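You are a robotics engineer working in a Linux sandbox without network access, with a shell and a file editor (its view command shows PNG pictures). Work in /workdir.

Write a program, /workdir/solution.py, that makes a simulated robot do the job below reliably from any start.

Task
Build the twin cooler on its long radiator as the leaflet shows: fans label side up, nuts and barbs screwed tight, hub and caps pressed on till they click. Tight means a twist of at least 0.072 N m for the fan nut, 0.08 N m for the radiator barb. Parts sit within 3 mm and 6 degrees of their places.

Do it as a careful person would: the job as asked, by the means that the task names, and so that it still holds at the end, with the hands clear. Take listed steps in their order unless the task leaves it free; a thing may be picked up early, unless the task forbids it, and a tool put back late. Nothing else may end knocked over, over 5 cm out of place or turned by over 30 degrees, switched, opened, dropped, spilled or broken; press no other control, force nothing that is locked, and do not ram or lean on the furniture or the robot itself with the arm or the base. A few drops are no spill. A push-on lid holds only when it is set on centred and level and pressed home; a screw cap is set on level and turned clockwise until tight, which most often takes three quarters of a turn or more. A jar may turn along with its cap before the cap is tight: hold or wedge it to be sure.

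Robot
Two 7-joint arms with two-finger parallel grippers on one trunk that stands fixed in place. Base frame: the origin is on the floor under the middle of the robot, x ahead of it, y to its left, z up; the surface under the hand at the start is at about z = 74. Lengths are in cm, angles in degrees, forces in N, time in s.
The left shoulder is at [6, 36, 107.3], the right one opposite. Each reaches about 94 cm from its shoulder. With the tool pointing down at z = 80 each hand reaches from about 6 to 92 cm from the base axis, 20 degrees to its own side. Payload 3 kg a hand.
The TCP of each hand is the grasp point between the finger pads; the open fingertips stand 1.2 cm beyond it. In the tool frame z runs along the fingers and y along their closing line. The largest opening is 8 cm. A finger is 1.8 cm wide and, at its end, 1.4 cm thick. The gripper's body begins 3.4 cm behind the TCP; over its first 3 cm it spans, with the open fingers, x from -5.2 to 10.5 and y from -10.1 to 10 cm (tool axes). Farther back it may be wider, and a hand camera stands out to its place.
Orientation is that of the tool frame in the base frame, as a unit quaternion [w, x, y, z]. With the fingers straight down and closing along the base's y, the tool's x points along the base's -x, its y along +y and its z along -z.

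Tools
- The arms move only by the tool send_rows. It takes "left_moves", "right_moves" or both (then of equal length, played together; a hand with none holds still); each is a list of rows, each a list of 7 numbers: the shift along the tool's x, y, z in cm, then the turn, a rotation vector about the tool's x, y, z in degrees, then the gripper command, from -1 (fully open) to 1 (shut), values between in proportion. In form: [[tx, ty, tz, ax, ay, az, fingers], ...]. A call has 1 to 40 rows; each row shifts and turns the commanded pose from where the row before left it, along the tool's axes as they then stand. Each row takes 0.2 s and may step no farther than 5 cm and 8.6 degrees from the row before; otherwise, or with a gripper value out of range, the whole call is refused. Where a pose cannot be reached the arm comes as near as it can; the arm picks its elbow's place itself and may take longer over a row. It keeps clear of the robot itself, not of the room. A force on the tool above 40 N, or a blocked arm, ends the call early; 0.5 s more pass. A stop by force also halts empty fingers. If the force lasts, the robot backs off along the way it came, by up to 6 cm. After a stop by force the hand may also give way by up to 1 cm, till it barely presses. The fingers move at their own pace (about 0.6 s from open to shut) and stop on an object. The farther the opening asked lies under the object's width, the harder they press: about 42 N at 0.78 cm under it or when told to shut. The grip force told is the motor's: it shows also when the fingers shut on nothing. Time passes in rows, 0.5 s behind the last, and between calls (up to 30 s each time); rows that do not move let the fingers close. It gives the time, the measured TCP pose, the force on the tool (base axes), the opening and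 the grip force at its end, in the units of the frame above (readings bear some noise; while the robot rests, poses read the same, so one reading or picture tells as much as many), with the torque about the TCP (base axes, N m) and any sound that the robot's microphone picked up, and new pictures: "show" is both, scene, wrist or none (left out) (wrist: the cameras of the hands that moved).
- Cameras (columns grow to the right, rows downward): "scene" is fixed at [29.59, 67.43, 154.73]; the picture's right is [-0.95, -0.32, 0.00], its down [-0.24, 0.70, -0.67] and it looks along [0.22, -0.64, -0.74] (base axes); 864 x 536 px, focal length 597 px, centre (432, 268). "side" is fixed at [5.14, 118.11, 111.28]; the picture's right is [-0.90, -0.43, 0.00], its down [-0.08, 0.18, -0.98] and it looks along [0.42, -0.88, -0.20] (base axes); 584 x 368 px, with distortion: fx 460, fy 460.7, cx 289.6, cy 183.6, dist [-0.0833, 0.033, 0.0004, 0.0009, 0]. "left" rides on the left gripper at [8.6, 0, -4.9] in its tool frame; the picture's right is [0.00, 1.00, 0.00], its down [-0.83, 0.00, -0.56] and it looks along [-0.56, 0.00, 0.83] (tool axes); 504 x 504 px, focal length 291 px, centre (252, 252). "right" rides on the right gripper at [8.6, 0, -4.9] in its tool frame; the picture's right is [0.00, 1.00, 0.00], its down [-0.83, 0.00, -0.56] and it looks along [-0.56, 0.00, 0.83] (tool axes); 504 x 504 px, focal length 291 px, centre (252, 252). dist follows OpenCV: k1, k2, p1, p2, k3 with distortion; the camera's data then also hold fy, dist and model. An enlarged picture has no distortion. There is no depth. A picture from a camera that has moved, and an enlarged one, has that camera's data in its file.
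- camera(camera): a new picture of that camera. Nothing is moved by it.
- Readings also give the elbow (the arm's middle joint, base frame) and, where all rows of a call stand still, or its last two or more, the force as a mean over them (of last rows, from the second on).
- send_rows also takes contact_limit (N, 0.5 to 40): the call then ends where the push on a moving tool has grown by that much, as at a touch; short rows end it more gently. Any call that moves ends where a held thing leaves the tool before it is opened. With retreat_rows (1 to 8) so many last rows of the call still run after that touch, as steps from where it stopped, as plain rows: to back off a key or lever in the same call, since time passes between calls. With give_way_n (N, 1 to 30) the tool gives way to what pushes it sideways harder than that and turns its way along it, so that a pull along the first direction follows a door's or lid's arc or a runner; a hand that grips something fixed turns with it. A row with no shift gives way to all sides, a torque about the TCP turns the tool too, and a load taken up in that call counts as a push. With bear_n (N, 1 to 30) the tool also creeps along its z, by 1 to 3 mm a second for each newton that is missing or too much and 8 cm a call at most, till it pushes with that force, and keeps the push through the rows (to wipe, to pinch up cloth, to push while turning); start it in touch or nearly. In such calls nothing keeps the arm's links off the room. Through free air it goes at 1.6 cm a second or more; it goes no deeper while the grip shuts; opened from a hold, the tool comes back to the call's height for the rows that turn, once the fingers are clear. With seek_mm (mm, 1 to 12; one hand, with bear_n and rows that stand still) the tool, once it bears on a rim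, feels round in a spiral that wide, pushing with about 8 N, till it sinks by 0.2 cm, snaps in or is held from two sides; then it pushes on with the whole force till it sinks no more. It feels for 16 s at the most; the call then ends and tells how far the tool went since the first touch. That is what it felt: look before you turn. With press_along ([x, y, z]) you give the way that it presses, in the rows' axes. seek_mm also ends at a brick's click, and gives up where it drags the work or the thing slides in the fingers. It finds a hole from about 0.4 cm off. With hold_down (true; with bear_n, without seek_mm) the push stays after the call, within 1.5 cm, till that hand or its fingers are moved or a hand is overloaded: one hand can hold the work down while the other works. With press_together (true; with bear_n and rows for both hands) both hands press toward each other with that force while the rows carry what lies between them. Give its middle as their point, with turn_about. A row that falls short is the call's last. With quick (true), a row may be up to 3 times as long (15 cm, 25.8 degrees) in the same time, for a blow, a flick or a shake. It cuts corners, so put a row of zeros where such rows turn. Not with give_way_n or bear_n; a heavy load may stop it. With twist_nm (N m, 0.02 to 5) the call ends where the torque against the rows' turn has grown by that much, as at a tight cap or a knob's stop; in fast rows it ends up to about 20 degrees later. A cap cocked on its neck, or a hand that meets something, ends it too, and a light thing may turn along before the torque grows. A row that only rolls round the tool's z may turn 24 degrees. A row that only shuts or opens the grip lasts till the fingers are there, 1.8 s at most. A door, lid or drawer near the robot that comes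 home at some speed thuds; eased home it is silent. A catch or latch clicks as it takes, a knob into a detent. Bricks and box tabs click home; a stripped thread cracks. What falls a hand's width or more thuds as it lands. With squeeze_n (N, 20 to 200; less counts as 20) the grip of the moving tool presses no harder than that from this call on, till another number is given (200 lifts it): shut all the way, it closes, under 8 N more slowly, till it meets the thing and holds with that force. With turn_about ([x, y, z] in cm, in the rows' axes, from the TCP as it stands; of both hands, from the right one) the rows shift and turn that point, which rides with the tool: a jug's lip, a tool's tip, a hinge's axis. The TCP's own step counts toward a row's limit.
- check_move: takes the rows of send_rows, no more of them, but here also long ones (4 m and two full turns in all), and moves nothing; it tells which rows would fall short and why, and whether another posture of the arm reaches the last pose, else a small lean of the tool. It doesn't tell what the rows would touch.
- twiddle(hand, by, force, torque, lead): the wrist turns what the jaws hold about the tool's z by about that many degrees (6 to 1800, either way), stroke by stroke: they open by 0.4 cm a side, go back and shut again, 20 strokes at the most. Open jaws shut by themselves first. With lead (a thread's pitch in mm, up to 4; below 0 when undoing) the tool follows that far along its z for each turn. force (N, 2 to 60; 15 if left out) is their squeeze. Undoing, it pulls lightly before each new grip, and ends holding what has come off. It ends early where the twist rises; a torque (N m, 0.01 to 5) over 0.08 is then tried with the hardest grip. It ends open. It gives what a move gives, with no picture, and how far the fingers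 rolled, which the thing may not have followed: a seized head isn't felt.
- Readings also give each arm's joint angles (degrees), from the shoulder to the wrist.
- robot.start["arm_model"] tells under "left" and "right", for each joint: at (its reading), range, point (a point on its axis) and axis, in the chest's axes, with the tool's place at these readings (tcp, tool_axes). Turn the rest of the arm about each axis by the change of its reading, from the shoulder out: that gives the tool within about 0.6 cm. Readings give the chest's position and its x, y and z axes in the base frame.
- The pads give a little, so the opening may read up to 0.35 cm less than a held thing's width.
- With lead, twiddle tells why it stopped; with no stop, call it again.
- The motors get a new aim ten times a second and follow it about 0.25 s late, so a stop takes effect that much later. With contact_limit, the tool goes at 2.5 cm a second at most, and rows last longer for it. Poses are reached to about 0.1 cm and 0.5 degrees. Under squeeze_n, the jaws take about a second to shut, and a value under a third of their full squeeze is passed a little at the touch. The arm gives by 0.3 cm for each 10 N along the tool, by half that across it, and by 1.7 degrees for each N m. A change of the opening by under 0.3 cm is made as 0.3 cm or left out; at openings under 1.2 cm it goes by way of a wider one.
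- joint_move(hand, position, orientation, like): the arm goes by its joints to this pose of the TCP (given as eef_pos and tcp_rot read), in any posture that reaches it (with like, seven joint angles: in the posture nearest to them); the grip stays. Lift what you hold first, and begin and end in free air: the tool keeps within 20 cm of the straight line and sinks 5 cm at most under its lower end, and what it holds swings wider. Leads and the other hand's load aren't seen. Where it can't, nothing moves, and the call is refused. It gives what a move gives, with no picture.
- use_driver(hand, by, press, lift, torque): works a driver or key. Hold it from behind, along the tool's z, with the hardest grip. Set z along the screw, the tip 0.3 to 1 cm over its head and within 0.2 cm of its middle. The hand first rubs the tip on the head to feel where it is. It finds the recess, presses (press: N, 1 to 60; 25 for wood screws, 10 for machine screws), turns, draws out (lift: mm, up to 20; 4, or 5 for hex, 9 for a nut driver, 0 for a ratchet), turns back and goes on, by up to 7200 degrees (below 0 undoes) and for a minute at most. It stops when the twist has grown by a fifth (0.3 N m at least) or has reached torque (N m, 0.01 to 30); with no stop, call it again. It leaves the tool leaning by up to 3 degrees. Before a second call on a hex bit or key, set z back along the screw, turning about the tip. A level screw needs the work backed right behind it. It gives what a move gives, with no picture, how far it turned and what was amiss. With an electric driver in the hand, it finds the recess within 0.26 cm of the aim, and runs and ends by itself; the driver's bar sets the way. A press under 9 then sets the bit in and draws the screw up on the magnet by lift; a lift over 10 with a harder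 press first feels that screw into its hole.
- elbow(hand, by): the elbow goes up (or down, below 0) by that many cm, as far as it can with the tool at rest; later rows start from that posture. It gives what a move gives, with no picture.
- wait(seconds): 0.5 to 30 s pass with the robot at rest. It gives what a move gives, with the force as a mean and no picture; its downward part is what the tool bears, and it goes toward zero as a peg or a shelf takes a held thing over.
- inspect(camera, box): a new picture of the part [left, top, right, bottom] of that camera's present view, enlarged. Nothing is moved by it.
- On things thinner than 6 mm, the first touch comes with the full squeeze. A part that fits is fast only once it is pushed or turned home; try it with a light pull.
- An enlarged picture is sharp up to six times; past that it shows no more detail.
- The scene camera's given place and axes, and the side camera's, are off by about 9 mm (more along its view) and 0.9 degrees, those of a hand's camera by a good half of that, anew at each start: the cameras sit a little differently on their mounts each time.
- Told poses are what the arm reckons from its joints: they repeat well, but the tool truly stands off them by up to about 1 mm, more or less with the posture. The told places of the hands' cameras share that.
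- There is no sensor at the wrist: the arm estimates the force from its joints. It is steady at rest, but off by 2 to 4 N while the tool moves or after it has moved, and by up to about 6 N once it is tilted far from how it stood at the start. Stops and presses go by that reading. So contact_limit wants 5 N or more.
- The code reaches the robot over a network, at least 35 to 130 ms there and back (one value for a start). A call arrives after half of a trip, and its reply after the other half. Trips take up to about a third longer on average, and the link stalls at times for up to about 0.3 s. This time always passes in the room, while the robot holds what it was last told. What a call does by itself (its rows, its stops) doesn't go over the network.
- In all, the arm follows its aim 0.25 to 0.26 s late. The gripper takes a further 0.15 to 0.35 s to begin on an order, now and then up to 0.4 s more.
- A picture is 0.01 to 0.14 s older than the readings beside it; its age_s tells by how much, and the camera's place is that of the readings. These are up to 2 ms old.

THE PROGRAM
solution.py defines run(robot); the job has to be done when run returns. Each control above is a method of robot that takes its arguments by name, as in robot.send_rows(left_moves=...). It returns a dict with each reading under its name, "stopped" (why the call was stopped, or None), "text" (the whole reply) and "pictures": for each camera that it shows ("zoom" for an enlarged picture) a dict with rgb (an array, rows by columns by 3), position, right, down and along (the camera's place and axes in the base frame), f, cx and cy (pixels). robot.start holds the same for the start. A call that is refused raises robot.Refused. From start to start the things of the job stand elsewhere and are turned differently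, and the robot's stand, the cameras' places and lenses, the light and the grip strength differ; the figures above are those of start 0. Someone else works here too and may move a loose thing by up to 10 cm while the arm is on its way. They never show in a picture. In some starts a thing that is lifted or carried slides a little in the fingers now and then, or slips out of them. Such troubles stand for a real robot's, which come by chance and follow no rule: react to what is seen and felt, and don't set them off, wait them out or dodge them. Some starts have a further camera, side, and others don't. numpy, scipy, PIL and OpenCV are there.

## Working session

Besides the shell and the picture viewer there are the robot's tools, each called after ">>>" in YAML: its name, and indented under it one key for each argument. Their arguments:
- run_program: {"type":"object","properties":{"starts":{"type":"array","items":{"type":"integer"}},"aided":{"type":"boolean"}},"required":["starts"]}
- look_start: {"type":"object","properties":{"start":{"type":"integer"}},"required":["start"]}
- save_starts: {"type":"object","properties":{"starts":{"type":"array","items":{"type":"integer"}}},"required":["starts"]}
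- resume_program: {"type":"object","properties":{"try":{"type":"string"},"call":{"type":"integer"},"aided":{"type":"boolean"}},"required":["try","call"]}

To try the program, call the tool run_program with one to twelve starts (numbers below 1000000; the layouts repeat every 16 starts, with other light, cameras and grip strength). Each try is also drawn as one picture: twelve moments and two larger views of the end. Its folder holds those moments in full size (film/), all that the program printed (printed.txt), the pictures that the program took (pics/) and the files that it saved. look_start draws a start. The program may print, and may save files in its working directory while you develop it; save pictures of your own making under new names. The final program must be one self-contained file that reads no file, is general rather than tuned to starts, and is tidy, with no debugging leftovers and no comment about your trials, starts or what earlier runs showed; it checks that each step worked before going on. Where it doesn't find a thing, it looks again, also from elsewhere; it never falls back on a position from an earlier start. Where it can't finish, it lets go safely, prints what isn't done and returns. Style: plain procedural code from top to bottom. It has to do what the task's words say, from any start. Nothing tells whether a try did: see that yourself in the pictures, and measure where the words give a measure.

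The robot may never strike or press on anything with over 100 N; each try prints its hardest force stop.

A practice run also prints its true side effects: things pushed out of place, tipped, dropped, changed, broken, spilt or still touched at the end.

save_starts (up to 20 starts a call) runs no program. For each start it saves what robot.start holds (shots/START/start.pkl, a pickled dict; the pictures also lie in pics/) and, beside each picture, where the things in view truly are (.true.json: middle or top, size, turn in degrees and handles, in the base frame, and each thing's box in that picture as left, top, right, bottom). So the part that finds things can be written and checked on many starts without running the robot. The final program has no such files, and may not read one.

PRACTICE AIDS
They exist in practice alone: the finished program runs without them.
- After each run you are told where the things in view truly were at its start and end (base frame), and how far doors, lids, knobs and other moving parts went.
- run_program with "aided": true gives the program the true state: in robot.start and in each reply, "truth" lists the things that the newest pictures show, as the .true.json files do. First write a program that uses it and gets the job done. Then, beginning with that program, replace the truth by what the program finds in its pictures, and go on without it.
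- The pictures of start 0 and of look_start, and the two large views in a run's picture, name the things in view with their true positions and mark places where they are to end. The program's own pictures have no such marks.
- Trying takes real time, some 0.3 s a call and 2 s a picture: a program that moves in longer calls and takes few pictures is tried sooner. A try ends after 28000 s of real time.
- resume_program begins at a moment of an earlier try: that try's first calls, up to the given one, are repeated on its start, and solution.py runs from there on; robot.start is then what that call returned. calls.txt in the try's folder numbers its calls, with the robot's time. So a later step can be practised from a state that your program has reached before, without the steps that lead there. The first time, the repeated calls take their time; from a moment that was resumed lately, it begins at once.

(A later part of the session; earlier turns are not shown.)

```bash
cd /workdir; cat src/g_*.py src/h_*.py
```

```text
# ---------------------------------------------------------------- measuring from near by

def calibrate(hand):
    """Finds how the hand's camera sits, from the finger pads in its pictures."""
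    views = []
    for width, spans in ((8, ((-5, -4), (4, 5))), (1.6, ((-1.6, 1.6),))):
        set_fingers(hand, width)
        views += [] if views else [look(hand)]
        views += [zoom(hand, carry(tool_now(hand), corners((-0.9, 0.9), ys, (-0.6, 1.2))), 1.0) for ys in spans]
    for view in views:
        view.tool = np.eye(4)
    job.arms[hand].mount, at, fits = DRAWN_MOUNT, DRAWN_MOUNT[:3, 3], []
    starts = [pose(at * share) for share in np.arange(0.86, 1.15, 0.02)]
    for _, frame in search(views[0], pads_shape(views[0]), starts, 2.2, grain=0.05, level=False)[:5]:
        for some, reach in ((views[:1], 0.2), (views, 0.15)):
            frame, score = refine(some, pads_shape, frame, [0.5] * 3 + [0.4] * 3, reach, prior=pose(at))
        fits.append((score, frame))
    score, frame = best_of(fits)
    job.arms[hand].mount = pose(at) @ inverse(frame) @ DRAWN_MOUNT
    return score > 0.7


def best_of(fits):
    return max(fits, key=lambda fit: fit[0], default=(0.0, None))


def fingers_in(view):
    return [(finger_pieces(view.opening), view.tool)]


def things_in(view, but=None):
    """All that may hide something in a view."""
    screens = fingers_in(view) + ([] if but is RADIATOR else [(RADIATOR.form.solids[:5], job.radiator)])
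    for part in job.parts:
        frame = view.tool @ part.grip if part is view.held else place_of(part)
        if part is not but and frame is not None and length(frame[:3, 3] - view.tool[:3, 3]) < 40:
            screens.append((part.kind.cover, frame))
    return screens


def resting(kind, point):
    """The ways in which a part can rest with its middle over a point."""
    upright = [flat(*point, yaw) for yaw in np.arange(0, kind.period or 1, 3 if kind.period == 90 else 10)]
    if kind.period == 90:
        return upright
    over = [frame @ pose((0, 0, kind.height), (0, 180, 0)) for frame in upright]
    return upright + over + [flat(*point + UP * kind.radius, yaw) @ pose(turn=(0, 90, 0)) @ pose((0, 0, -kind.height / 2))
                             for yaw in range(0, 360, 10)]


def middle_of(kind, frame):
    return carry(frame, (0, 0, kind.height / 2))


def cheapest(stances, costs):
    return stances[np.argmin(costs)] if np.isfinite(costs).any() else None


def viewpoint(hand, point, distance, slant=0, avoid=None):
    """A stance from which the camera has a free view of a point, and its cost.

    slant: the wished angle between the line of sight and the vertical. avoid: a camera place to keep off."""
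    floor, middle = ground(), middle_yaw(hand, point)
    ways = np.array([(distance * far, middle + yaw, tilt) for far in (1, 1.3, 1.7) for yaw in range(-150, 151, 30)
                     for tilt in (48, 34, 20, 5, -10, -22)])
    stances = np.array([aimed(hand, point, *way) for way in ways])
    eyes = (tool_pose(stances) @ job.arms[hand].mount)[:, :3, 3]
    sight = point + np.linspace(2.5, ways[:, 0], 30)[..., None] * unit(eyes - point)
    costs = strain(hand, stances, 8, floor, 1.5) + 3 * (sight[..., 2] < floor.bare[cells(sight)]).any(0)
    costs += 2 * (ways[:, 0] / distance - 1) + np.abs(34 - ways[:, 2] - slant) / 25
    costs += np.abs(ways[:, 1] - job.arms[hand].stance[3]) / 300
    if avoid is not None:
        costs += 4 * np.maximum(0, 1 - length(unit(eyes - point) - unit(avoid - point)) / 0.5)
    return cheapest(stances, costs), costs.min()


def zoom_on(hand, part, margin=1.5):
    return zoom(hand, carry(place_of(part), part.kind.hull), margin)


def rest_level(point):
    """The height of the table, or of a strip, under a point."""
    on_strip = any((np.abs(carry(inverse(frame), point)[:2]) < (14.5, 1.8)).all() for _, frame in job.fixtures[2:])
    return TABLE + 0.4 * on_strip


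def set_level(kind, frame):
    """The pose that a part takes as it settles on what is under it, with the turn and the drop that this takes."""
    axis, middle = frame[:3, 2], middle_of(kind, frame)
    goal = UP * np.sign(axis[2]) if abs(axis[2]) > 0.8 else unit(axis * [1, 1, 0])
    level = pose(middle, Rotation.align_vectors(goal, axis)[0].as_rotvec(degrees=True)) @ pose(-middle) @ frame
    if kind is HUB and abs(axis[2]) <= 0.8:
        level = level @ flat(0, 0, 0, np.degrees(np.arctan(level[2, 1] / level[2, 0])))
    drop = carry(level, kind.hull)[:, 2].min() - rest_level(middle)
    return pose(-UP * drop) @ level, length(turn_of(level @ inverse(frame))), drop


def fit_loose(views, part, frame, reach=0.15):
    """The score and pose of a loose part, taken as level if it nearly is. One that is not scores less."""
    kind, screens = part.kind, lambda view: things_in(view, part)
    frame, score = refine(views, kind.form, frame, [0.3, 0.3, 0.3, 8, 8, 8], reach, screens)
    level, turn, drop = set_level(kind, frame)
    if turn < (1.5 if kind.period == 90 else 4) and abs(drop) < 0.25:
        return refine(views, kind.form, level, [0.3, 0.3, 0.02, 0.05, 0.05, 3], 0.1, screens)[::-1]
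    return 0.88 * score, frame


def either_end(views, part, frame):
    """The score and pose of a small loose part that is near a pose, perhaps the other way round."""
    kind = part.kind
    over = frame @ pose((0, 0, kind.height), (0, 180, 0))
    shifts = (-0.8, -0.4, 0, 0.4, 0.8) if kind is BARB else (-0.4, 0, 0.4)
    same = best_of(fit_loose(views, part, guess) for guess in (frame, set_level(kind, frame)[0]))
    other = best_of(fit_loose(views, part, guess) for guess in [set_level(kind, over)[0]] + [over @ pose(UP * shift) for shift in shifts])
    trace("ends", same[0], other[0])
    return best_of([same, other])


def study(hand, part):
    """Measures a loose part from near by, a small one also from the side. Returns the views."""
    kind, views = part.kind, []
    middle = middle_of(kind, part.frame)
    for distance, slant in [(21, 0)] if kind.period == 90 else [(16, 10), (16, 52)]:
        stance, _ = viewpoint(hand, middle, distance, slant, camera_of(views[0])[:3, 3] if views else None)
        if stance is None:
            raise Setback(f"the {kind.name} cannot be looked at")
        travel(hand, stance, 8)
        views.append(zoom_on(hand, part, 2.0))
    guesses = resting(kind, np.array([*middle[:2], rest_level(middle)])) + [part.frame]
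    guesses = [frame for view in views for _, frame in search(view, kind.form, guesses, 1.8, things_in(view, part), 0.05)[:4]]
    score, frame = best_of(fit_loose(views, part, frame, 0.25) for frame in guesses)
    if kind.period != 90 and frame is not None:
        score, frame = either_end(views, part, frame)
    for view in views:
        trace("study", kind.name, score, frame[:3, 3], lean(frame), view=view, form=kind.form, frame=frame)
    if score < kind.least:
        lose(part)
    part.frame, part.sure = frame, True
    return views


def lose(part):
    job.misses.append((part.kind, middle_of(part.kind, part.frame)))
    job.stale = True
    raise Setback(f"the {part.kind.name} is not where it was")


def agreement(views, form, frame, screens):
    return refine(views, form, frame, [0.02] * 3 + [0.1] * 3, 0.06, screens)[1]


def feel_grip(hand, play=0.03):
    """Measures how the held part sits in the fingers. play: how far it may have moved, other than by sliding down."""
    part = job.arms[hand].held
    kind, before = part.kind, tool_now(hand) @ part.grip
    views = [look(hand) if kind.period == 90 else zoom(hand, carry(before, kind.hull), 1.0)]
    before, spread = views[0].tool @ part.grip, [play, play, 0.08] + [0.5 if kind.period == 90 else 1] * 3
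    slides = [pose(way * far) for way in (-UP, views[0].tool[:3, 2])[:1 + (lean(views[0].tool) < 170)]
              for far in np.arange(0.15, 1.2, 0.15)]
    fits = [refine(views, kind.form, guess @ before, spread, 0.1, fingers_in)[::-1] for guess in [np.eye(4), *slides]]
    score, frame = best_of([(fits[0][0] + 0.03, fits[0][1]), *fits])
    if kind.period == 90:
        for point in carry(frame, [(*at, kind.face) for at in HOLES]):
            if (np.abs(project(views[0], point)[0] - views[0].centre) < views[0].centre + 10).all():
                views.append(zoom(hand, [point], 1.6))
        frame, score = refine(views, kind.form, frame, spread, 0.12, fingers_in)
    part.grip = inverse(views[0].tool) @ frame
    trace("grip", kind.name, score, six(inverse(views[0].tool) @ frame @ inverse(before) @ views[0].tool), lean(frame), view=views[0], form=kind.form, frame=frame)
    return score


def levelled(frame):
    return flat(*frame[:2, 3], TABLE, bearing(frame[:3, 0]))


def measure_radiator(hand, seat, zooms=4):
    """Refits the radiator from where the hand stands, best round a seat. Tells whether it was there."""
    def screens(view):
        return things_in(view, RADIATOR)

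    views = [look(hand)]
    frame, _ = refine(views, RADIATOR.form, levelled(job.radiator), [0.15, 0.15, 0.03, 0.05, 0.05, 0.5], 0.4, screens)
    seen = outline(views[0], FITTINGS, frame, screens(views[0]), 2).points
    for at in sorted(OUTER_STUDS + INNER_STUDS + PORTS + PINS, key=lambda at: length(at - seat[:2, 3])):
        near = length(carry(inverse(frame), seen)[:, :2] - at) < 1.1
        if near.sum() > 2 and len(views) <= zooms:
            views.append(zoom(hand, seen[near], 0.8))
    frame, _ = refine(views, TUBED_RADIATOR, frame, [0.2, 0.2, 0.03, 0.05, 0.05, 0.5], 0.2, screens, levelled(frame))
    score = agreement(views[1:], FITTINGS, frame, screens)
    trace("radiator", len(views), score, six(inverse(job.radiator) @ frame), frame[2, 3], view=views[min(1, len(views) - 1)], form=TUBED_RADIATOR, frame=frame, but=RADIATOR)
    if score > 0.25:
        job.radiator = frame
    return score > 0.25


def assembly():
    """The shape of the radiator with the fans that are on it."""
    fans = [part.seat for part in job.parts if part.kind is FAN and part.seat is not None]
    return shape(RADIATOR.form.solids + [solid(carry(seat, FAN.hull), paint=11) for seat in fans],
                 [ring_mark(radius, seat[2, 3] + z, seat[:2, 3], sign) for seat in fans for radius, z, sign in FAN_RINGS[:3]])


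def find_radiator():
    """Finds the radiator from above with an empty hand, wherever it has been moved."""
    form, middle = assembly(), carry(job.radiator, (0, 0, 3))
    free = [hand for hand in HANDS if job.arms[hand].held is None]
    hand, views, fits = min(free, key=lambda hand: viewpoint(hand, middle, 36)[1] + job.arms[hand].parked), [], []
    for _ in range(3):
        stance, _ = viewpoint(hand, middle, 36, 0, camera_of(views[-1])[:3, 3] if views else None)
        if stance is None:
            break
        travel(hand, stance, 8)
        views.append(look(hand))
        guesses = [levelled(job.radiator) @ flat(0, 0, 0, turn) for turn in range(-45, 46, 3)]
        for _, rough in [(0, levelled(job.radiator))] + search(views[-1], form, guesses, 12, fingers_in(views[-1]), 0.45)[:5]:
            guesses = [rough @ flat(0, 0, 0, turn) for turn in (-4, -2, 0, 2, 4)]
            frame = search(views[-1], form, guesses, 2.5, fingers_in(views[-1]), 0.2)[0][1]
            fits.append(refine(views, form, frame, [0.5, 0.5, 0.03, 0.05, 0.05, 2], 0.5, fingers_in)[::-1])
        score, frame = best_of(fits)
        trace("refind", np.array([fit[0] for fit in fits]), six(inverse(job.radiator) @ frame), view=views[-1], form=form, frame=frame)
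        if score > 0.4:
            job.stale = job.stale or length(frame[:3, 3] - job.radiator[:3, 3]) > 1.5
            job.radiator = frame
            return
    raise Setback("the radiator was not found")


# ---------------------------------------------------------------- taking and setting down

PAD_OUTLINE = np.array([(x * side, 0, z) for x, z in ((0.9, -0.5), (0.9, 1.0), (0.72, 1.2)) for side in (-1, 1)])
TILT_RANGE = (-31, 47)


def grip_choice(stance, span, cost, use, room=1.0):
    """use: "fit" if the part can be fitted from this grip, "turn" if stood up, "shift" or "pry" if only moved."""
    return Record(stance=np.array(stance, float), span=span, width=span + room, cost=cost, use=use)


def pinch(point, yaw, tilt, lowest, roll=0.0):
    """The stance that has the pads' middle over a point and their lowest corner at a height."""
    frame = tool_pose((0, 0, 0, yaw, tilt, roll))
    x, y, _ = point - carry(frame, (0, 0, 0.4))
    return np.array([x, y, lowest - carry(frame, PAD_OUTLINE)[:, 2].min(), yaw, tilt, roll])


def off_table(stance, width):
    """The stance, raised if the fingers would graze the table."""
    return raised(stance, max(0, TABLE + 0.1 - carry(tool_pose(stance), spread_fingers(width))[:, 2].min()))


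def standing_grips(kind, frame):
    """Grips on a part that stands upright or nearly so."""
    if kind is SHROUD:
        spots = [(heading(side) * 5.65, side + flip) for side in range(0, 360, 90) for flip in (90, 270)]
    else:
        turns = {"fan": range(0, 360, 90), "guard": DIAGONALS, "hub": (90, 270)}.get(kind.name, range(0, 360, 15))
        spots = [(np.zeros(3), turn) for turn in turns]
    choices = []
    for point, turn in spots:
        for tilt in (0, 12, -12, 24, -24, 36):
            stance = off_table(stance_of(frame @ tool_pose(pinch(point, turn, tilt, kind.foot)), 0), kind.span + 1.2)
            choices.append(grip_choice(stance, kind.span, abs(tilt) / 20, "shift" if tilt else "fit", 1.15 if kind is SHROUD else 1))
    return choices


def lying_grips(kind, frame):
    """Grips on a small part that lies on its side or stands on its head."""
    axis, choices, on_head = frame[:3, 2], [], lean(frame) > 150
    waist, middle = carry(frame, (0, 0, kind.waist)), middle_of(kind, frame)
    floor = max(TABLE, carry(frame, kind.hull)[:, 2].min() if on_head else waist[2] - kind.radius)
    if kind is HUB:
        sides, span = [frame[:3, 1], -frame[:3, 1]], 4.4
    else:
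        sides, span = [heading(bearing(axis) + turn) for turn in (range(0, 360, 30) if on_head else (90, 270))], kind.span
    for side in sides:
        for tilt in (*TILT_RANGE, TILT_RANGE[0] + 6, TILT_RANGE[1] - 6):
            for gap in (0.12, 0.3, 0.5):
                stance = pinch(middle, bearing(side) - 90, tilt, floor + gap, np.degrees(np.arcsin(side[2])))
                tool = tool_pose(stance)
                if not on_head:
                    stance[:3] += (kind.heel - ((carry(tool, PAD_OUTLINE) - frame[:3, 3]) @ axis).min()) * axis
                if (on_head or tool[:3, 2] @ axis < -0.2) and gap < kind.radius - 0.2:
                    choices.append(grip_choice(stance, span, 2 * gap + 0.5 * (tilt not in TILT_RANGE), "turn"))
    for turn in (0, 90, 180, 270) if not on_head else ():
        endwise = turn % 180 > 0
        for skew in (0, -12, 12, -24, 24):
            for tilt in (0, 15, -15, 30, -30, 45):
                for gap in (0.12, 0.3, 0.5):
                    stance = pinch(middle if endwise else waist, bearing(sides[0]) - 90 + turn + skew, tilt, floor + gap)
                    if kind is HUB and not endwise:
                        stance[:3] += 0.5 * axis
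                    cost = abs(tilt) / 30 + abs(skew) / 8 + 2 * gap + 0.7 * (endwise and kind is not HUB)
                    if gap < kind.radius - 0.2 and (abs(skew) < 20 or kind is not HUB):
                        choices.append(grip_choice(stance, kind.height if endwise else span, cost, "shift", 1 + abs(skew) / 24))
    return choices


def awkward_grips(kind, frame):
    """Leaning, skew and off-centre grips that get a small part out of a tight spot."""
    dice, count = np.random.default_rng(0), 9000
    stances = dice.uniform((0, 0, 0, 0, -45, -14), (0, 0, 0, 360, 62, 14), (count, 6))
    spots = dice.uniform((-0.5, -3, 0.3), (0.5, 3, 1.0), (count, 3))
    stances[::2, 5], spots[1::2, 1] = 0, 0
    turns = tool_pose(stances)[:, :3, :3]
    stances[:, :3] = middle_of(kind, frame) - (turns @ spots[..., None])[..., 0]
    spans = np.ptp(turns[:, :, 1] @ carry(frame, kind.hull).T, axis=1)
    rooms = 0.9 + 2 * np.abs(spots[:, 1])
    skews = np.abs(wrap(stances[:, 3] - bearing(frame[:3, 1 if kind is HUB else 2]), 90)) * (kind is HUB or 40 < lean(frame) < 150)
    costs = 2 + np.abs(stances[:, 4:] / (45, 10)).sum(1) + np.abs(spots * (1.5, 0.6, 1.5)).sum(1) + skews / (10 if kind is HUB else 25)
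    return [grip_choice(stance, span, cost, "pry", room) for stance, span, cost, room in zip(stances, spans, costs, rooms)
            if span + room <= 8]


def grips(hand, choices, floor):
    """Those of some grips that are in reach and clear, the best first."""
    stances = unwound(hand, np.reshape([choice.stance for choice in choices], (-1, 6)))
    widths = np.array([choice.width for choice in choices])
    costs = strain(hand, stances, widths, floor)
    good = np.flatnonzero(np.isfinite(costs))
    costs[good] += 0.3 * strain(hand, [cruising(hand, stance) for stance in stances[good]], widths[good], floor)
    found = []
    for index in np.flatnonzero(np.isfinite(costs)):
        snags = sum(hand == other and apart(stances[index], spot) < 0.6 for other, spot in job.snags)
        found.append(Record(**{**vars(choices[index]), "hand": hand, "stance": stances[index],
                               "cost": choices[index].cost + costs[index] + 3 * snags}))
    return sorted(found, key=lambda choice: choice.cost)


def apart(stance, other):
    return length((stance - other) * [1, 1, 1, 0.05, 0.05, 0])


def best_grip(kind, frame, floor, fitters, favourite=None):
    """The grip that brings a part to its seat soonest, or None. Its steps: how often the part is set down before."""
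    upright, small, found = lean(frame) < 40, kind.period != 90, []
    choices = standing_grips(kind, frame) if upright else lying_grips(kind, frame) if small else []
    for uses in (["fit", "turn"], ["shift"], ["pry"]):
        choices = awkward_grips(kind, frame) if small and "pry" in uses else choices
        for hand in HANDS:
            for choice in grips(hand, [choice for choice in choices if choice.use in uses], floor)[:1]:
                ready = choice.use == "fit" and hand in fitters
                choice.steps = 0 if ready else 1 + (choice.use != "turn" and not upright) + (lean(frame) > 150)
                choice.cost += 4 * choice.steps + 0.7 * (hand not in fitters) - (hand == favourite)
                found.append(choice)
        if found and min(choice.cost - 4 * choice.steps for choice in found) < 3.5:
            break
    return min(found, key=lambda choice: choice.cost, default=None)


def take(part, views, choice):
    """Grips a part that was just studied, and lifts it."""
    hand, kind = choice.hand, part.kind
    arm = job.arms[hand]
    job.snags.append((hand, choice.stance))
    travel(hand, raised(choice.stance, np.ptp(carry(part.frame, kind.hull)[:, 2]) + 1.8), choice.width + 1.5)
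    view = look(hand) if kind.period == 90 else zoom_on(hand, part)
    _, frame = fit_loose([*views, view], part, part.frame, 0.2)
    frame, score = refine([view], kind.form, frame, [0.03, 0.03, 0.02, 0.05, 0.05, 0.5], 0.1, lambda view: things_in(view, part))
    trace("hover", choice.use, choice.stance, score, six(inverse(part.frame) @ frame), view=view, form=kind.form, frame=frame)
    if score < 0.7 * kind.least:
        lose(part)
    shift = middle_of(kind, frame) - middle_of(kind, part.frame)
    stance, part.frame = choice.stance + [*shift, 0, 0, 0], frame
    glide(hand, raised(stance, kind.radius + 0.6 if kind.period != 90 else 1.4), width=choice.width)
    move(hand, stance, contact_limit=7)
    if tool_now(hand)[2, 3] > stance[2] + 0.3:
        part.sure = False
        raise Setback(f"the fingers did not get down beside the {kind.name}")
    set_fingers(hand, 0)
    trace("shut", opening(hand), choice.span, tool_now(hand)[:3, 3] - stance[:3])
    if not max(0.08, choice.span - 0.45) < opening(hand) < choice.span + 0.5:
        set_fingers(hand, choice.width)
        raise Setback(f"the {kind.name} was not gripped")
    tool = look(hand).tool
    part.grip, part.frame, arm.held, arm.held_width = inverse(tool) @ frame, None, part, opening(hand)
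    centre_in_grip(part, choice)
    feel_grip(hand, 0.08)
    glide(hand, raised(arm.stance, 1.5))
    job.snags.pop()


def centre_in_grip(part, choice):
    """Allows for the closing fingers pushing the part to their middle."""
    if part.kind is SHROUD:
        part.grip[1, 3] = np.sign(part.grip[1, 3]) * 5.83
    else:
        part.grip[1, 3] -= middle_of(part.kind, part.grip)[1]


def let_go(hand, room=1.0):
    arm = job.arms[hand]
    part = arm.held
    part.frame, part.sure, arm.held = tool_now(hand) @ part.grip, False, None
    set_fingers(hand, max(1.3, opening(hand) + room))
    glide(hand, raised(arm.stance, part.kind.height + 1.5))


def rest_attitudes(hand, stand_up):
    """The tool's tilts and rolls that bring the held part near to standing, or else to lying level."""
    tool, part = tool_now(hand), job.arms[hand].held
    axis = (tool @ part.grip)[:3, 2]
    goal = UP if stand_up or axis[2] > 0.75 else unit(axis * [1, 1, 0])
    if axis @ goal < -0.8:
        return [(TILT_RANGE[int(job.arms[hand].stance[4] < 0)] * share, 0) for share in (1, 0.85)]
    tilt, roll = stance_of(pose(turn=Rotation.align_vectors(goal, axis)[0].as_rotvec(degrees=True)) @ tool, 0)[4:]
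    return sorted({(np.clip(tilt, TILT_RANGE[0] + ease, TILT_RANGE[1] - ease), roll) for ease in (0, 4, 8)},
                  key=lambda attitude: abs(attitude[0] - tilt))


def rest_stances(hand, tilt, roll, fitters, floor):
    """Stances that set the held part on a free spot of the table, and their costs."""
    arm = job.arms[hand]
    kind, grip, width = arm.held.kind, arm.held.grip, opening(hand) + 1.2
    spots = corners(np.arange(24, 76, 2.0), np.arange(-60, 52, 2.0), (TABLE,))
    room = cv2.distanceTransform((floor.bare < TABLE + 0.05).astype(np.uint8), cv2.DIST_L2, 5)[cells(spots)] * CELL
    reach = [length((spots - shoulder(other))[:, :2]) for other in fitters or HANDS]
    costs = np.maximum(0, np.abs(np.array(reach) - 54) - 12).min(0) / 5 + length(spots - arm.stance[:3]) / 25
    costs += np.maximum(0, kind.radius + 4 - room) / 2
    costs[~on_table(spots, kind.radius + 4.5) | (room < kind.radius + 0.8)] = np.inf
    order = [index for index in np.argsort(costs)[:130] if np.isfinite(costs[index])]
    stances, totals = [np.zeros((0, 6))], [np.zeros(0)]
    for yaw in range(0, 360, 20):
        tool = tool_pose((0, 0, 0, yaw, tilt, roll))
        frame, tips = tool @ grip, carry(tool, spread_fingers(width))[:, 2].min()
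        offset = np.array([*middle_of(kind, frame)[:2], min(carry(frame, kind.hull)[:, 2].min(), tips - 0.05)])
        footprint = carry(frame, kind.skin) - offset
        clear = [index for index in order if floor.wide[cells(spots[index] + footprint)].max() < TABLE + 0.05]
        stances.append(unwound(hand, np.column_stack([spots[clear] - offset, np.tile([yaw, tilt, roll], (len(clear), 1))])))
        totals.append(costs[clear] + np.abs(stances[-1][:, 3] - arm.stance[3]) / 150)
    stances, totals = np.vstack(stances), np.concatenate(totals)
    return stances, totals + strain(hand, stances, width, floor)


def resting_place(hand, fitters, stand_up):
    """The stance that sets the held part down where it can best be taken again."""
    part, floor, found = job.arms[hand].held, ground(), []
    for rank, (tilt, roll) in enumerate(rest_attitudes(hand, stand_up)):
        stances, costs = rest_stances(hand, tilt, roll, fitters, floor)
        for _ in range(14):
            if not np.isfinite(costs).any():
                break
            stance, cost = stances[costs.argmin()], costs.min()
            costs += 1.5 * np.exp(-np.square(apart(stances * [0.2, 0.2, 0, 0.3, 0, 0], stance * [0.2, 0.2, 0, 0.3, 0, 0])))
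            if np.isfinite(strain(hand, [cruising(hand, stance)], opening(hand), floor)[0]):
                frame = set_level(part.kind, tool_pose(stance) @ part.grip)[0]
                then = best_grip(part.kind, frame, floor, fitters)
                found.append((cost + rank + (then.cost if then else 30), stance))
                if then and then.cost < 1.5 + 4.5 * (lean(frame) > 40):
                    return min(found, key=lambda place: place[0])[1]
    if not found:
        raise Setback(f"there is no room to set the {part.kind.name} down")
    return min(found, key=lambda place: place[0])[1]


def put_down(hand, fitters, stand_up=False):
    part = job.arms[hand].held
    stance = resting_place(hand, fitters, stand_up)
    travel(hand, raised(stance, 1.8))
    feel_grip(hand)
    stance = raised(stance, TABLE - 0.04 - carry(tool_pose(stance) @ part.grip, part.kind.hull)[:, 2].min())
    reply = move(hand, stance, contact_limit=6)
    trace("set", stance, bool(reply["stopped"]), reply[hand + "_ft_force"], lean(tool_now(hand) @ part.grip))
    check_hold(hand)
    let_go(hand, 1.4)
    part.frame = set_level(part.kind, part.frame)[0]


def fetch(kind, seat):
    """Gets a part of a kind into a hand that can fit it on a seat, standing it up or handing it over on the way."""
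    for _ in range(8):
        if job.stale:
            survey()
        fitters = hands_for(kind, seat)
        loose = [part for part in job.parts if part.kind is kind and part.seat is None and part.frame is not None]
        if not loose or not fitters:
            job.stale = True
            raise Setback(f"no loose {kind.name} was found" if fitters else f"the {kind.name}'s place is out of reach")
        choices = [best_grip(kind, part.frame, ground(part), fitters) for part in loose]
        costs = [(choice.cost if choice else 20 + 20 * part.sure) + length((part.frame - job.radiator @ seat)[:3, 3]) / 25
                 for part, choice in zip(loose, choices)]
        part, choice = loose[np.argmin(costs)], choices[np.argmin(costs)]
        hand = choice.hand if choice else min(HANDS, key=lambda hand: viewpoint(hand, part.frame[:3, 3], 16)[1])
        views = study(hand, part)
        choice = best_grip(kind, part.frame, ground(part), fitters, hand)
        trace("plan", kind.name, fitters, hand, choice and (choice.hand, choice.use, choice.steps, round(choice.cost, 2)))
        if choice is None and all(other.sure for other in loose):
            raise Setback(f"no {kind.name} can be gripped")
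        if choice is not None and choice.hand == hand:
            take(part, views, choice)
            if choice.steps == 0:
                return hand
            put_down(hand, fitters, choice.use == "turn")
    raise Setback(f"the {kind.name} could not be got ready")
```

```bash
cd /workdir; ls runs/019_start5 | head -80 | tr '\n' ' '; grep -n -v "checkpoint" runs/019_start5/log.txt | cut -c1-260 | tail -n 100
```

```text
calls.txt film film.png log.txt pics printed.txt solution.py state_0000.pkl state_0100.pkl state_0144.pkl state_0205.pkl state_0239.pkl state_0300.pkl state_0309.pkl state_0378.pkl state_0396.pkl state_0459.pkl survey_0056.pkl survey_0342.pkl v0058_1study.jpg v0062_2hover.jpg v0070_3grip.jpg v0077_4grip.jpg v0082_5radiator.jpg v0087_6grip.jpg v0092_7radiator.jpg v0099_8radiator.jpg v0100_9fitted.jpg v0103_0study.jpg v0106_1hover.jpg v0114_2grip.jpg v0121_3grip.jpg v0126_4radiator.jpg v0131_5grip.jpg v0136_6radiator.jpg v0143_7radiator.jpg v0144_8fitted.jpg v0148_9study.jpg v0151_0hover.jpg v0160_1grip.jpg v0168_2grip.jpg v0173_3radiator.jpg v0179_4grip.jpg v0184_5radiator.jpg v0192_6grip.jpg v0197_7radiator.jpg v0204_8radiator.jpg v0205_9fitted.jpg v0213_0study.jpg v0213_1study.jpg v0217_2hover.jpg v0222_3grip.jpg v0226_4grip.jpg v0231_5radiator.jpg v0233_6grip.jpg v0238_7radiator.jpg v0297_8grip.jpg v0308_0study.jpg v0308_9study.jpg v0344_1refind.jpg v0352_2study.jpg v0352_3study.jpg v0356_4hover.jpg v0361_5grip.jpg v0365_6grip.jpg v0370_7radiator.jpg v0372_8grip.jpg v0377_9radiator.jpg v0395_0radiator.jpg v0396_1fitted.jpg v0406_2study.jpg v0406_3study.jpg v0412_4hover.jpg v0417_5grip.jpg v0422_6grip.jpg v0433_7study.jpg v0433_8study.jpg v0437_9hover.jpg v0442_0grip.jpg v0446_1grip.jpg 129:[277] twiddle 2394.0 the twist at the wrist rose to the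 torque asked for 2 -0.065 [-0.48  -0.353] [-0.8, -0.8, 0.1]
130:[279] twiddle 2424.0 the twist at the wrist rose to the torque asked for 2 -0.035 [-0.46  -0.413] [-0.4, -1.9, 0.9]
131:[281] twiddle 2511.0 the twist at the wrist rose to the torque asked for 3 -0.034 [-0.5   -0.463] [0.0, -0.9, 0.1]
132:[283] twiddle 2564.0 the twist at the wrist rose to the torque asked for 2 -0.005 [-0.54  -0.493] [0.1, -1.2, -0.5]
133:[285] twiddle 2641.0 the twist at the wrist rose to the torque asked for 2 0.035 [-0.57  -0.503] [0.0, -0.7, 0.7]
134:[287] twiddle 2783.0 the twist at the wrist rose to the torque asked for 3 0.015 [-0.63  -0.523] [0.2, -0.7, 1.1]
135:[289] twiddle 2925.0 the twist at the wrist rose to the torque asked for 3 -0.024 [-0.63  -0.513] [-0.3, -2.1, -0.2]
136:[291] twiddle 3067.0 the twist at the wrist rose to the torque asked for 3 -0.065 [-0.64  -0.553] [0.3, -1.9, -0.4]
137:[292] SETBACK the nut did not get tight
138:[297] grip nut 0.045 [-0.005 -0.032 -0.044 -1.04   0.357  0.007] 0.913
139:[298] set [ 63.98  -34.001  75.759 160.     -0.272  -0.093] False [-0.1, -1.6, 2.0] 1.016
141:[308] ends 0.179 0.172
142:[308] study nut 0.179 [ 60.591 -30.412  74.918] 89.994
143:[308] study nut 0.179 [ 60.591 -30.412  74.918] 89.994
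144:[308] SETBACK the nut is not where it was
146:[344] refind [0.541 0.541 0.541 0.542 0.542 0.541] [ 0.418  0.008  0.001  0.131 -0.164 -1.989]
147:[344]   cand fan [53.2 12.4] 0.971 0.613 0.006
148:[344]   cand shroud [ 40.  -24.6] 0.737 0.658 0.023
149:[344]   cand shroud [ 73.2 -46.4] 0.211 0.171 0.002
150:[344]   cand shroud [54.2 11.4] 0.195 0.266 0.019
151:[344]   cand shroud [ 45.  -13.8] 0.188 0.11 0.015
152:[344]   cand guard [ 38.4 -39.2] 0.861 0.494 0.005
153:[344]   cand guard [31. -7.] 0.661 0.065 0.001
154:[344]   cand guard [75.2  6.4] 0.601 0.057 0.002
155:[344]   cand guard [39.6 29.6] 0.572 0.034 0.001
156:[344]   cand hub [76.8 13.8] 0.977 0.714 90.006
157:[344]   cand hub [75.6 15. ] 0.705 0.505 90.005
158:[344]   cand hub [78.  12.6] 0.693 0.778 90.003
159:[344]   cand hub [ 39.4 -49.2] 0.37 0.274 89.995
160:[344]   cand cap [ 68.6 -50.4] 0.991 0.691 90.004
161:[344]   cand cap [ 32.6 -54.8] 0.983 0.641 90.0
162:[344]   cand cap [ 50.  -58.8] 0.978 0.739 90.003
163:[344]   cand cap [ 32.8 -49. ] 0.958 0.664 90.002
164:[344]   cand nut [75.6  6.4] 0.999 0.572 0.003
165:[344]   cand nut [30.8 -7. ] 0.99 0.516 0.004
166:[344]   cand nut [39.6 30. ] 0.983 0.502 0.01
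167:[344]   cand nut [ 80.  -43.8] 0.453 0.339 90.002
168:[344]   cand nut [ 68.6 -56.4] 0.25 0.342 179.995
169:[344]   cand nut [ 63.8 -30.8] 0.226 0.104 90.004
170:[344]   cand nut [ 50.8 -17.6] 0.172 0.211 90.0
171:[344]   cand barb [ 68.6 -56.6] 0.77 0.392 179.987
172:[344]   cand barb [33.  52.2] 0.53 0.26 90.004
173:[344]   cand barb [ 81.8 -44.8] 0.503 0.631 90.002
174:[344]   cand barb [73.  52.4] 0.448 0.197 90.002
175:[344]   cand barb [42.6 51.8] 0.414 0.139 90.003
176:[352] ends 0.475 0.396
177:[352] study nut 0.475 [30.62  -6.974 73.922] 4.648
178:[352] study nut 0.475 [30.62  -6.974 73.922] 4.648
179:[352] plan nut ['right'] right ('right', 'fit', 0, np.float64(0.17))
180:[356] hover fit [ 30.627  -6.828  75.716 202.396  -1.99    4.202] 0.719 [ -0.017   0.076   0.008   3.495   3.111 -15.533]
181:[359] shut 1.61 1.8 [ 0.014  0.053 -0.021]
182:[361] grip nut 0.532 [-0.343 -0.09   0.124 -4.625  4.826  0.454] 6.756
183:[365] grip nut 0.447 [ 0.03  -0.007 -0.015 -0.15  -0.251 -0.409] 0.162
184:[370] radiator 5 0.542 [-0.029 -0.249 -0.048  0.055 -0.171 -0.082] 73.917
185:[370] way right [ 62.458 -25.51   82.508 182.074  -6.861  -0.305] 270
186:[372] grip nut 0.361 [ 0.038 -0.006 -0.029  0.123  0.784  0.036] 0.627
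187:[377] radiator 5 0.538 [ 0.042 -0.022  0.009 -0.141  0.043  0.021] 73.927
188:[378] lined [-0.006  0.05   0.16   0.075  0.042  0.057]
190:[379] set on 1.469 [-0.026  0.04 ] stopped in row 1 (right hand): the force on the tool changed by as muc tcp [ 62.09 -25.47  83.92] F [-0.2 -0.4  0.7] w 1.61 []
191:[380] twiddle 180.0 None 2 1.467 [-0.136  0.09 ] [-0.5, -2.5, 0.1]
192:[381] NOT ARRIVED right [ -0.094  -0.043   0.043  -2.913   1.972 -27.182] [0.3, -1.2, 0.0] ['time: 881.6', 'right hand out of reach, approached as far as the arm can: row 20 (row 20: joint 2, 7 at its end (1 is at the shoulder); short by 0.1 cm and 4.0 deg
193:[382] twiddle 360.0 None 3 1.563 [-0.226  0.19 ] [-0.2, -0.6, 0.6]
194:[383] NOT ARRIVED right [ -0.039   0.099   0.035  -3.001   1.746 -26.811] [0.1, -1.4, 0.4] ['time: 914.5', 'right hand out of reach, approached as far as the arm can: row 23 (row 23: joint 2, 7 at its end (1 is at the shoulder); short by 0.1 cm and 3.0 deg
195:[384] twiddle 540.0 None 3 1.633 [-0.376  0.11 ] [0.9, -1.3, 1.3]
196:[385] NOT ARRIVED right [  0.016  -0.02    0.038  -3.121   1.392 -26.937] [-0.5, -1.4, 0.9] ['time: 947.0', 'right hand out of reach, approached as far as the arm can: row 23 (row 23: joint 2, 7 at its end (1 is at the shoulder); short by 0.0 cm and 3.0 de
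197:[386] twiddle 720.0 None 3 1.684 [-0.416  0.19 ] [-0.2, -2.0, -0.1]
198:[388] twiddle 900.0 None 2 1.758 [-0.486  0.3  ] [-1.0, -2.5, -0.1]
199:[389] NOT ARRIVED right [ -0.087   0.088   0.051  -2.896   2.441 -26.827] [-0.4, -1.7, 0.6] ['time: 991.8', 'right hand out of reach, approached as far as the arm can: row 20 (row 20: joint 2, 7 at its end (1 is at the shoulder); short by 0.1 cm and 4.0 de
200:[390] twiddle 900.0 the jaws are shut, and hold nothing 0 1.717 [-0.586  0.23 ] [-0.4, -1.7, 0.6]
201:[395] radiator 3 0.657 [ 0.021  0.053  0.025  0.092  0.187 -0.114] 73.952
202:[396] fitted nut 0.666 [ 0.005 -0.03  -0.034  1.144  0.502  0.191]
204:[406] ends 0.869 0.636
205:[406] study cap 0.869 [ 49.895 -59.425  74.543] 90.01
206:[406] study cap 0.869 [ 49.895 -59.425  74.543] 90.01
207:[406] plan cap ['left', 'right'] right ('right', 'turn', np.int64(1), np.float64(4.08))
208:[408] posture off [-8.181  0.055  8.3   -0.144  0.09   0.141  0.147] [ 14.981  -1.455  -0.    145.844  -8.59   35.659  94.153]
209:[412] hover turn [ 50.159 -57.828  75.465  80.615  47.      0.   ] 0.723 [ 0.067 -0.002 -0.007 -0.033 -0.093 -0.618]
210:[415] shut 1.08 1.2 [0.02  0.035 0.061]
211:[417] grip cap 0.884 [ 0.127 -0.008 -0.088  0.144 -0.595 -0.19 ] 89.323
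212:[422] grip cap 0.855 [ 0.011 -0.003 -0.003 -0.003 -0.154  0.119] 11.169
213:[423] set [ 52.107 -42.648  75.904 100.    -31.      0.195] False [-1.3, -2.9, -0.2] 11.194
214:[433] ends 0.661 0.573
215:[433] study cap 0.661 [ 52.063 -42.247  73.944] 0.018
216:[433] study cap 0.661 [ 52.063 -42.247  73.944] 0.018
217:[433] plan cap ['left', 'right'] right ('right', 'fit', 0, np.float64(-0.5))
218:[437] hover fit [ 52.064 -42.247  75.724 143.145  -0.009   0.016] 0.872 [-0.04  -0.032  0.022 -0.013  0.061  3.914]
219:[440] shut 1.08 1.2 [-0.011 -0.028 -0.016]
220:[442] grip cap 0.884 [ 0.003 -0.005 -0.021 -0.163  0.372 -0.025] 0.467
221:[446] grip cap 0.9 [-0.022  0.005  0.016  0.127 -0.269 -0.108] 0.31
222:[451] radiator 5 0.537 [-0.079  0.006 -0.036 -0.066  0.077 -0.03 ] 73.916
223:[451] way right [ 62.498 -15.051  82.393  47.423  -0.574  -0.149] 0
224:[453] grip cap 0.895 [ 0.006  0.001 -0.004  0.038 -0.114 -0.125] 0.433
225:[458] radiator 5 0.596 [ 0.023 -0.041  0.034  0.007 -0.106 -0.083] 73.95
226:[459] lined [-0.017 -0.035 -0.058  0.056  0.132 -0.045]
228:[460] set on 0.062 [ 0.023 -0.015] ['time: 1089.9', "right joints allow a turn about the tool's z of: [180.0, -220.0]", 'heard: snap', 'stops so far: 1, the hardest at 40 N', "stopped in row 1 (right hand): the force on the tool changed by as much as was a
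229:[461] pressed 0.052 [ 0.033 -0.005] ['time: 1091.7', "right joints allow a turn about the tool's z of: [180.0, -220.0]", 'stops so far: 1, the hardest at 40 N']  tcp [ 62.5  -15.02  82.45] F [-4.7 -6.2 21.7] w 1.08 []
230:[462] grip cap 0.669 [ 0.286  0.025 -0.152  2.026 -1.204 -0.51 ] 2.436
231:[462] after 0.205
232:[467] radiator 3 0.551 [ 0.012  0.036  0.001 -0.007 -0.001  0.069] 73.951
233:[468] fitted cap 0.669 [-0.126 -0.104  0.124 -4.16   4.704 -0.709]
```

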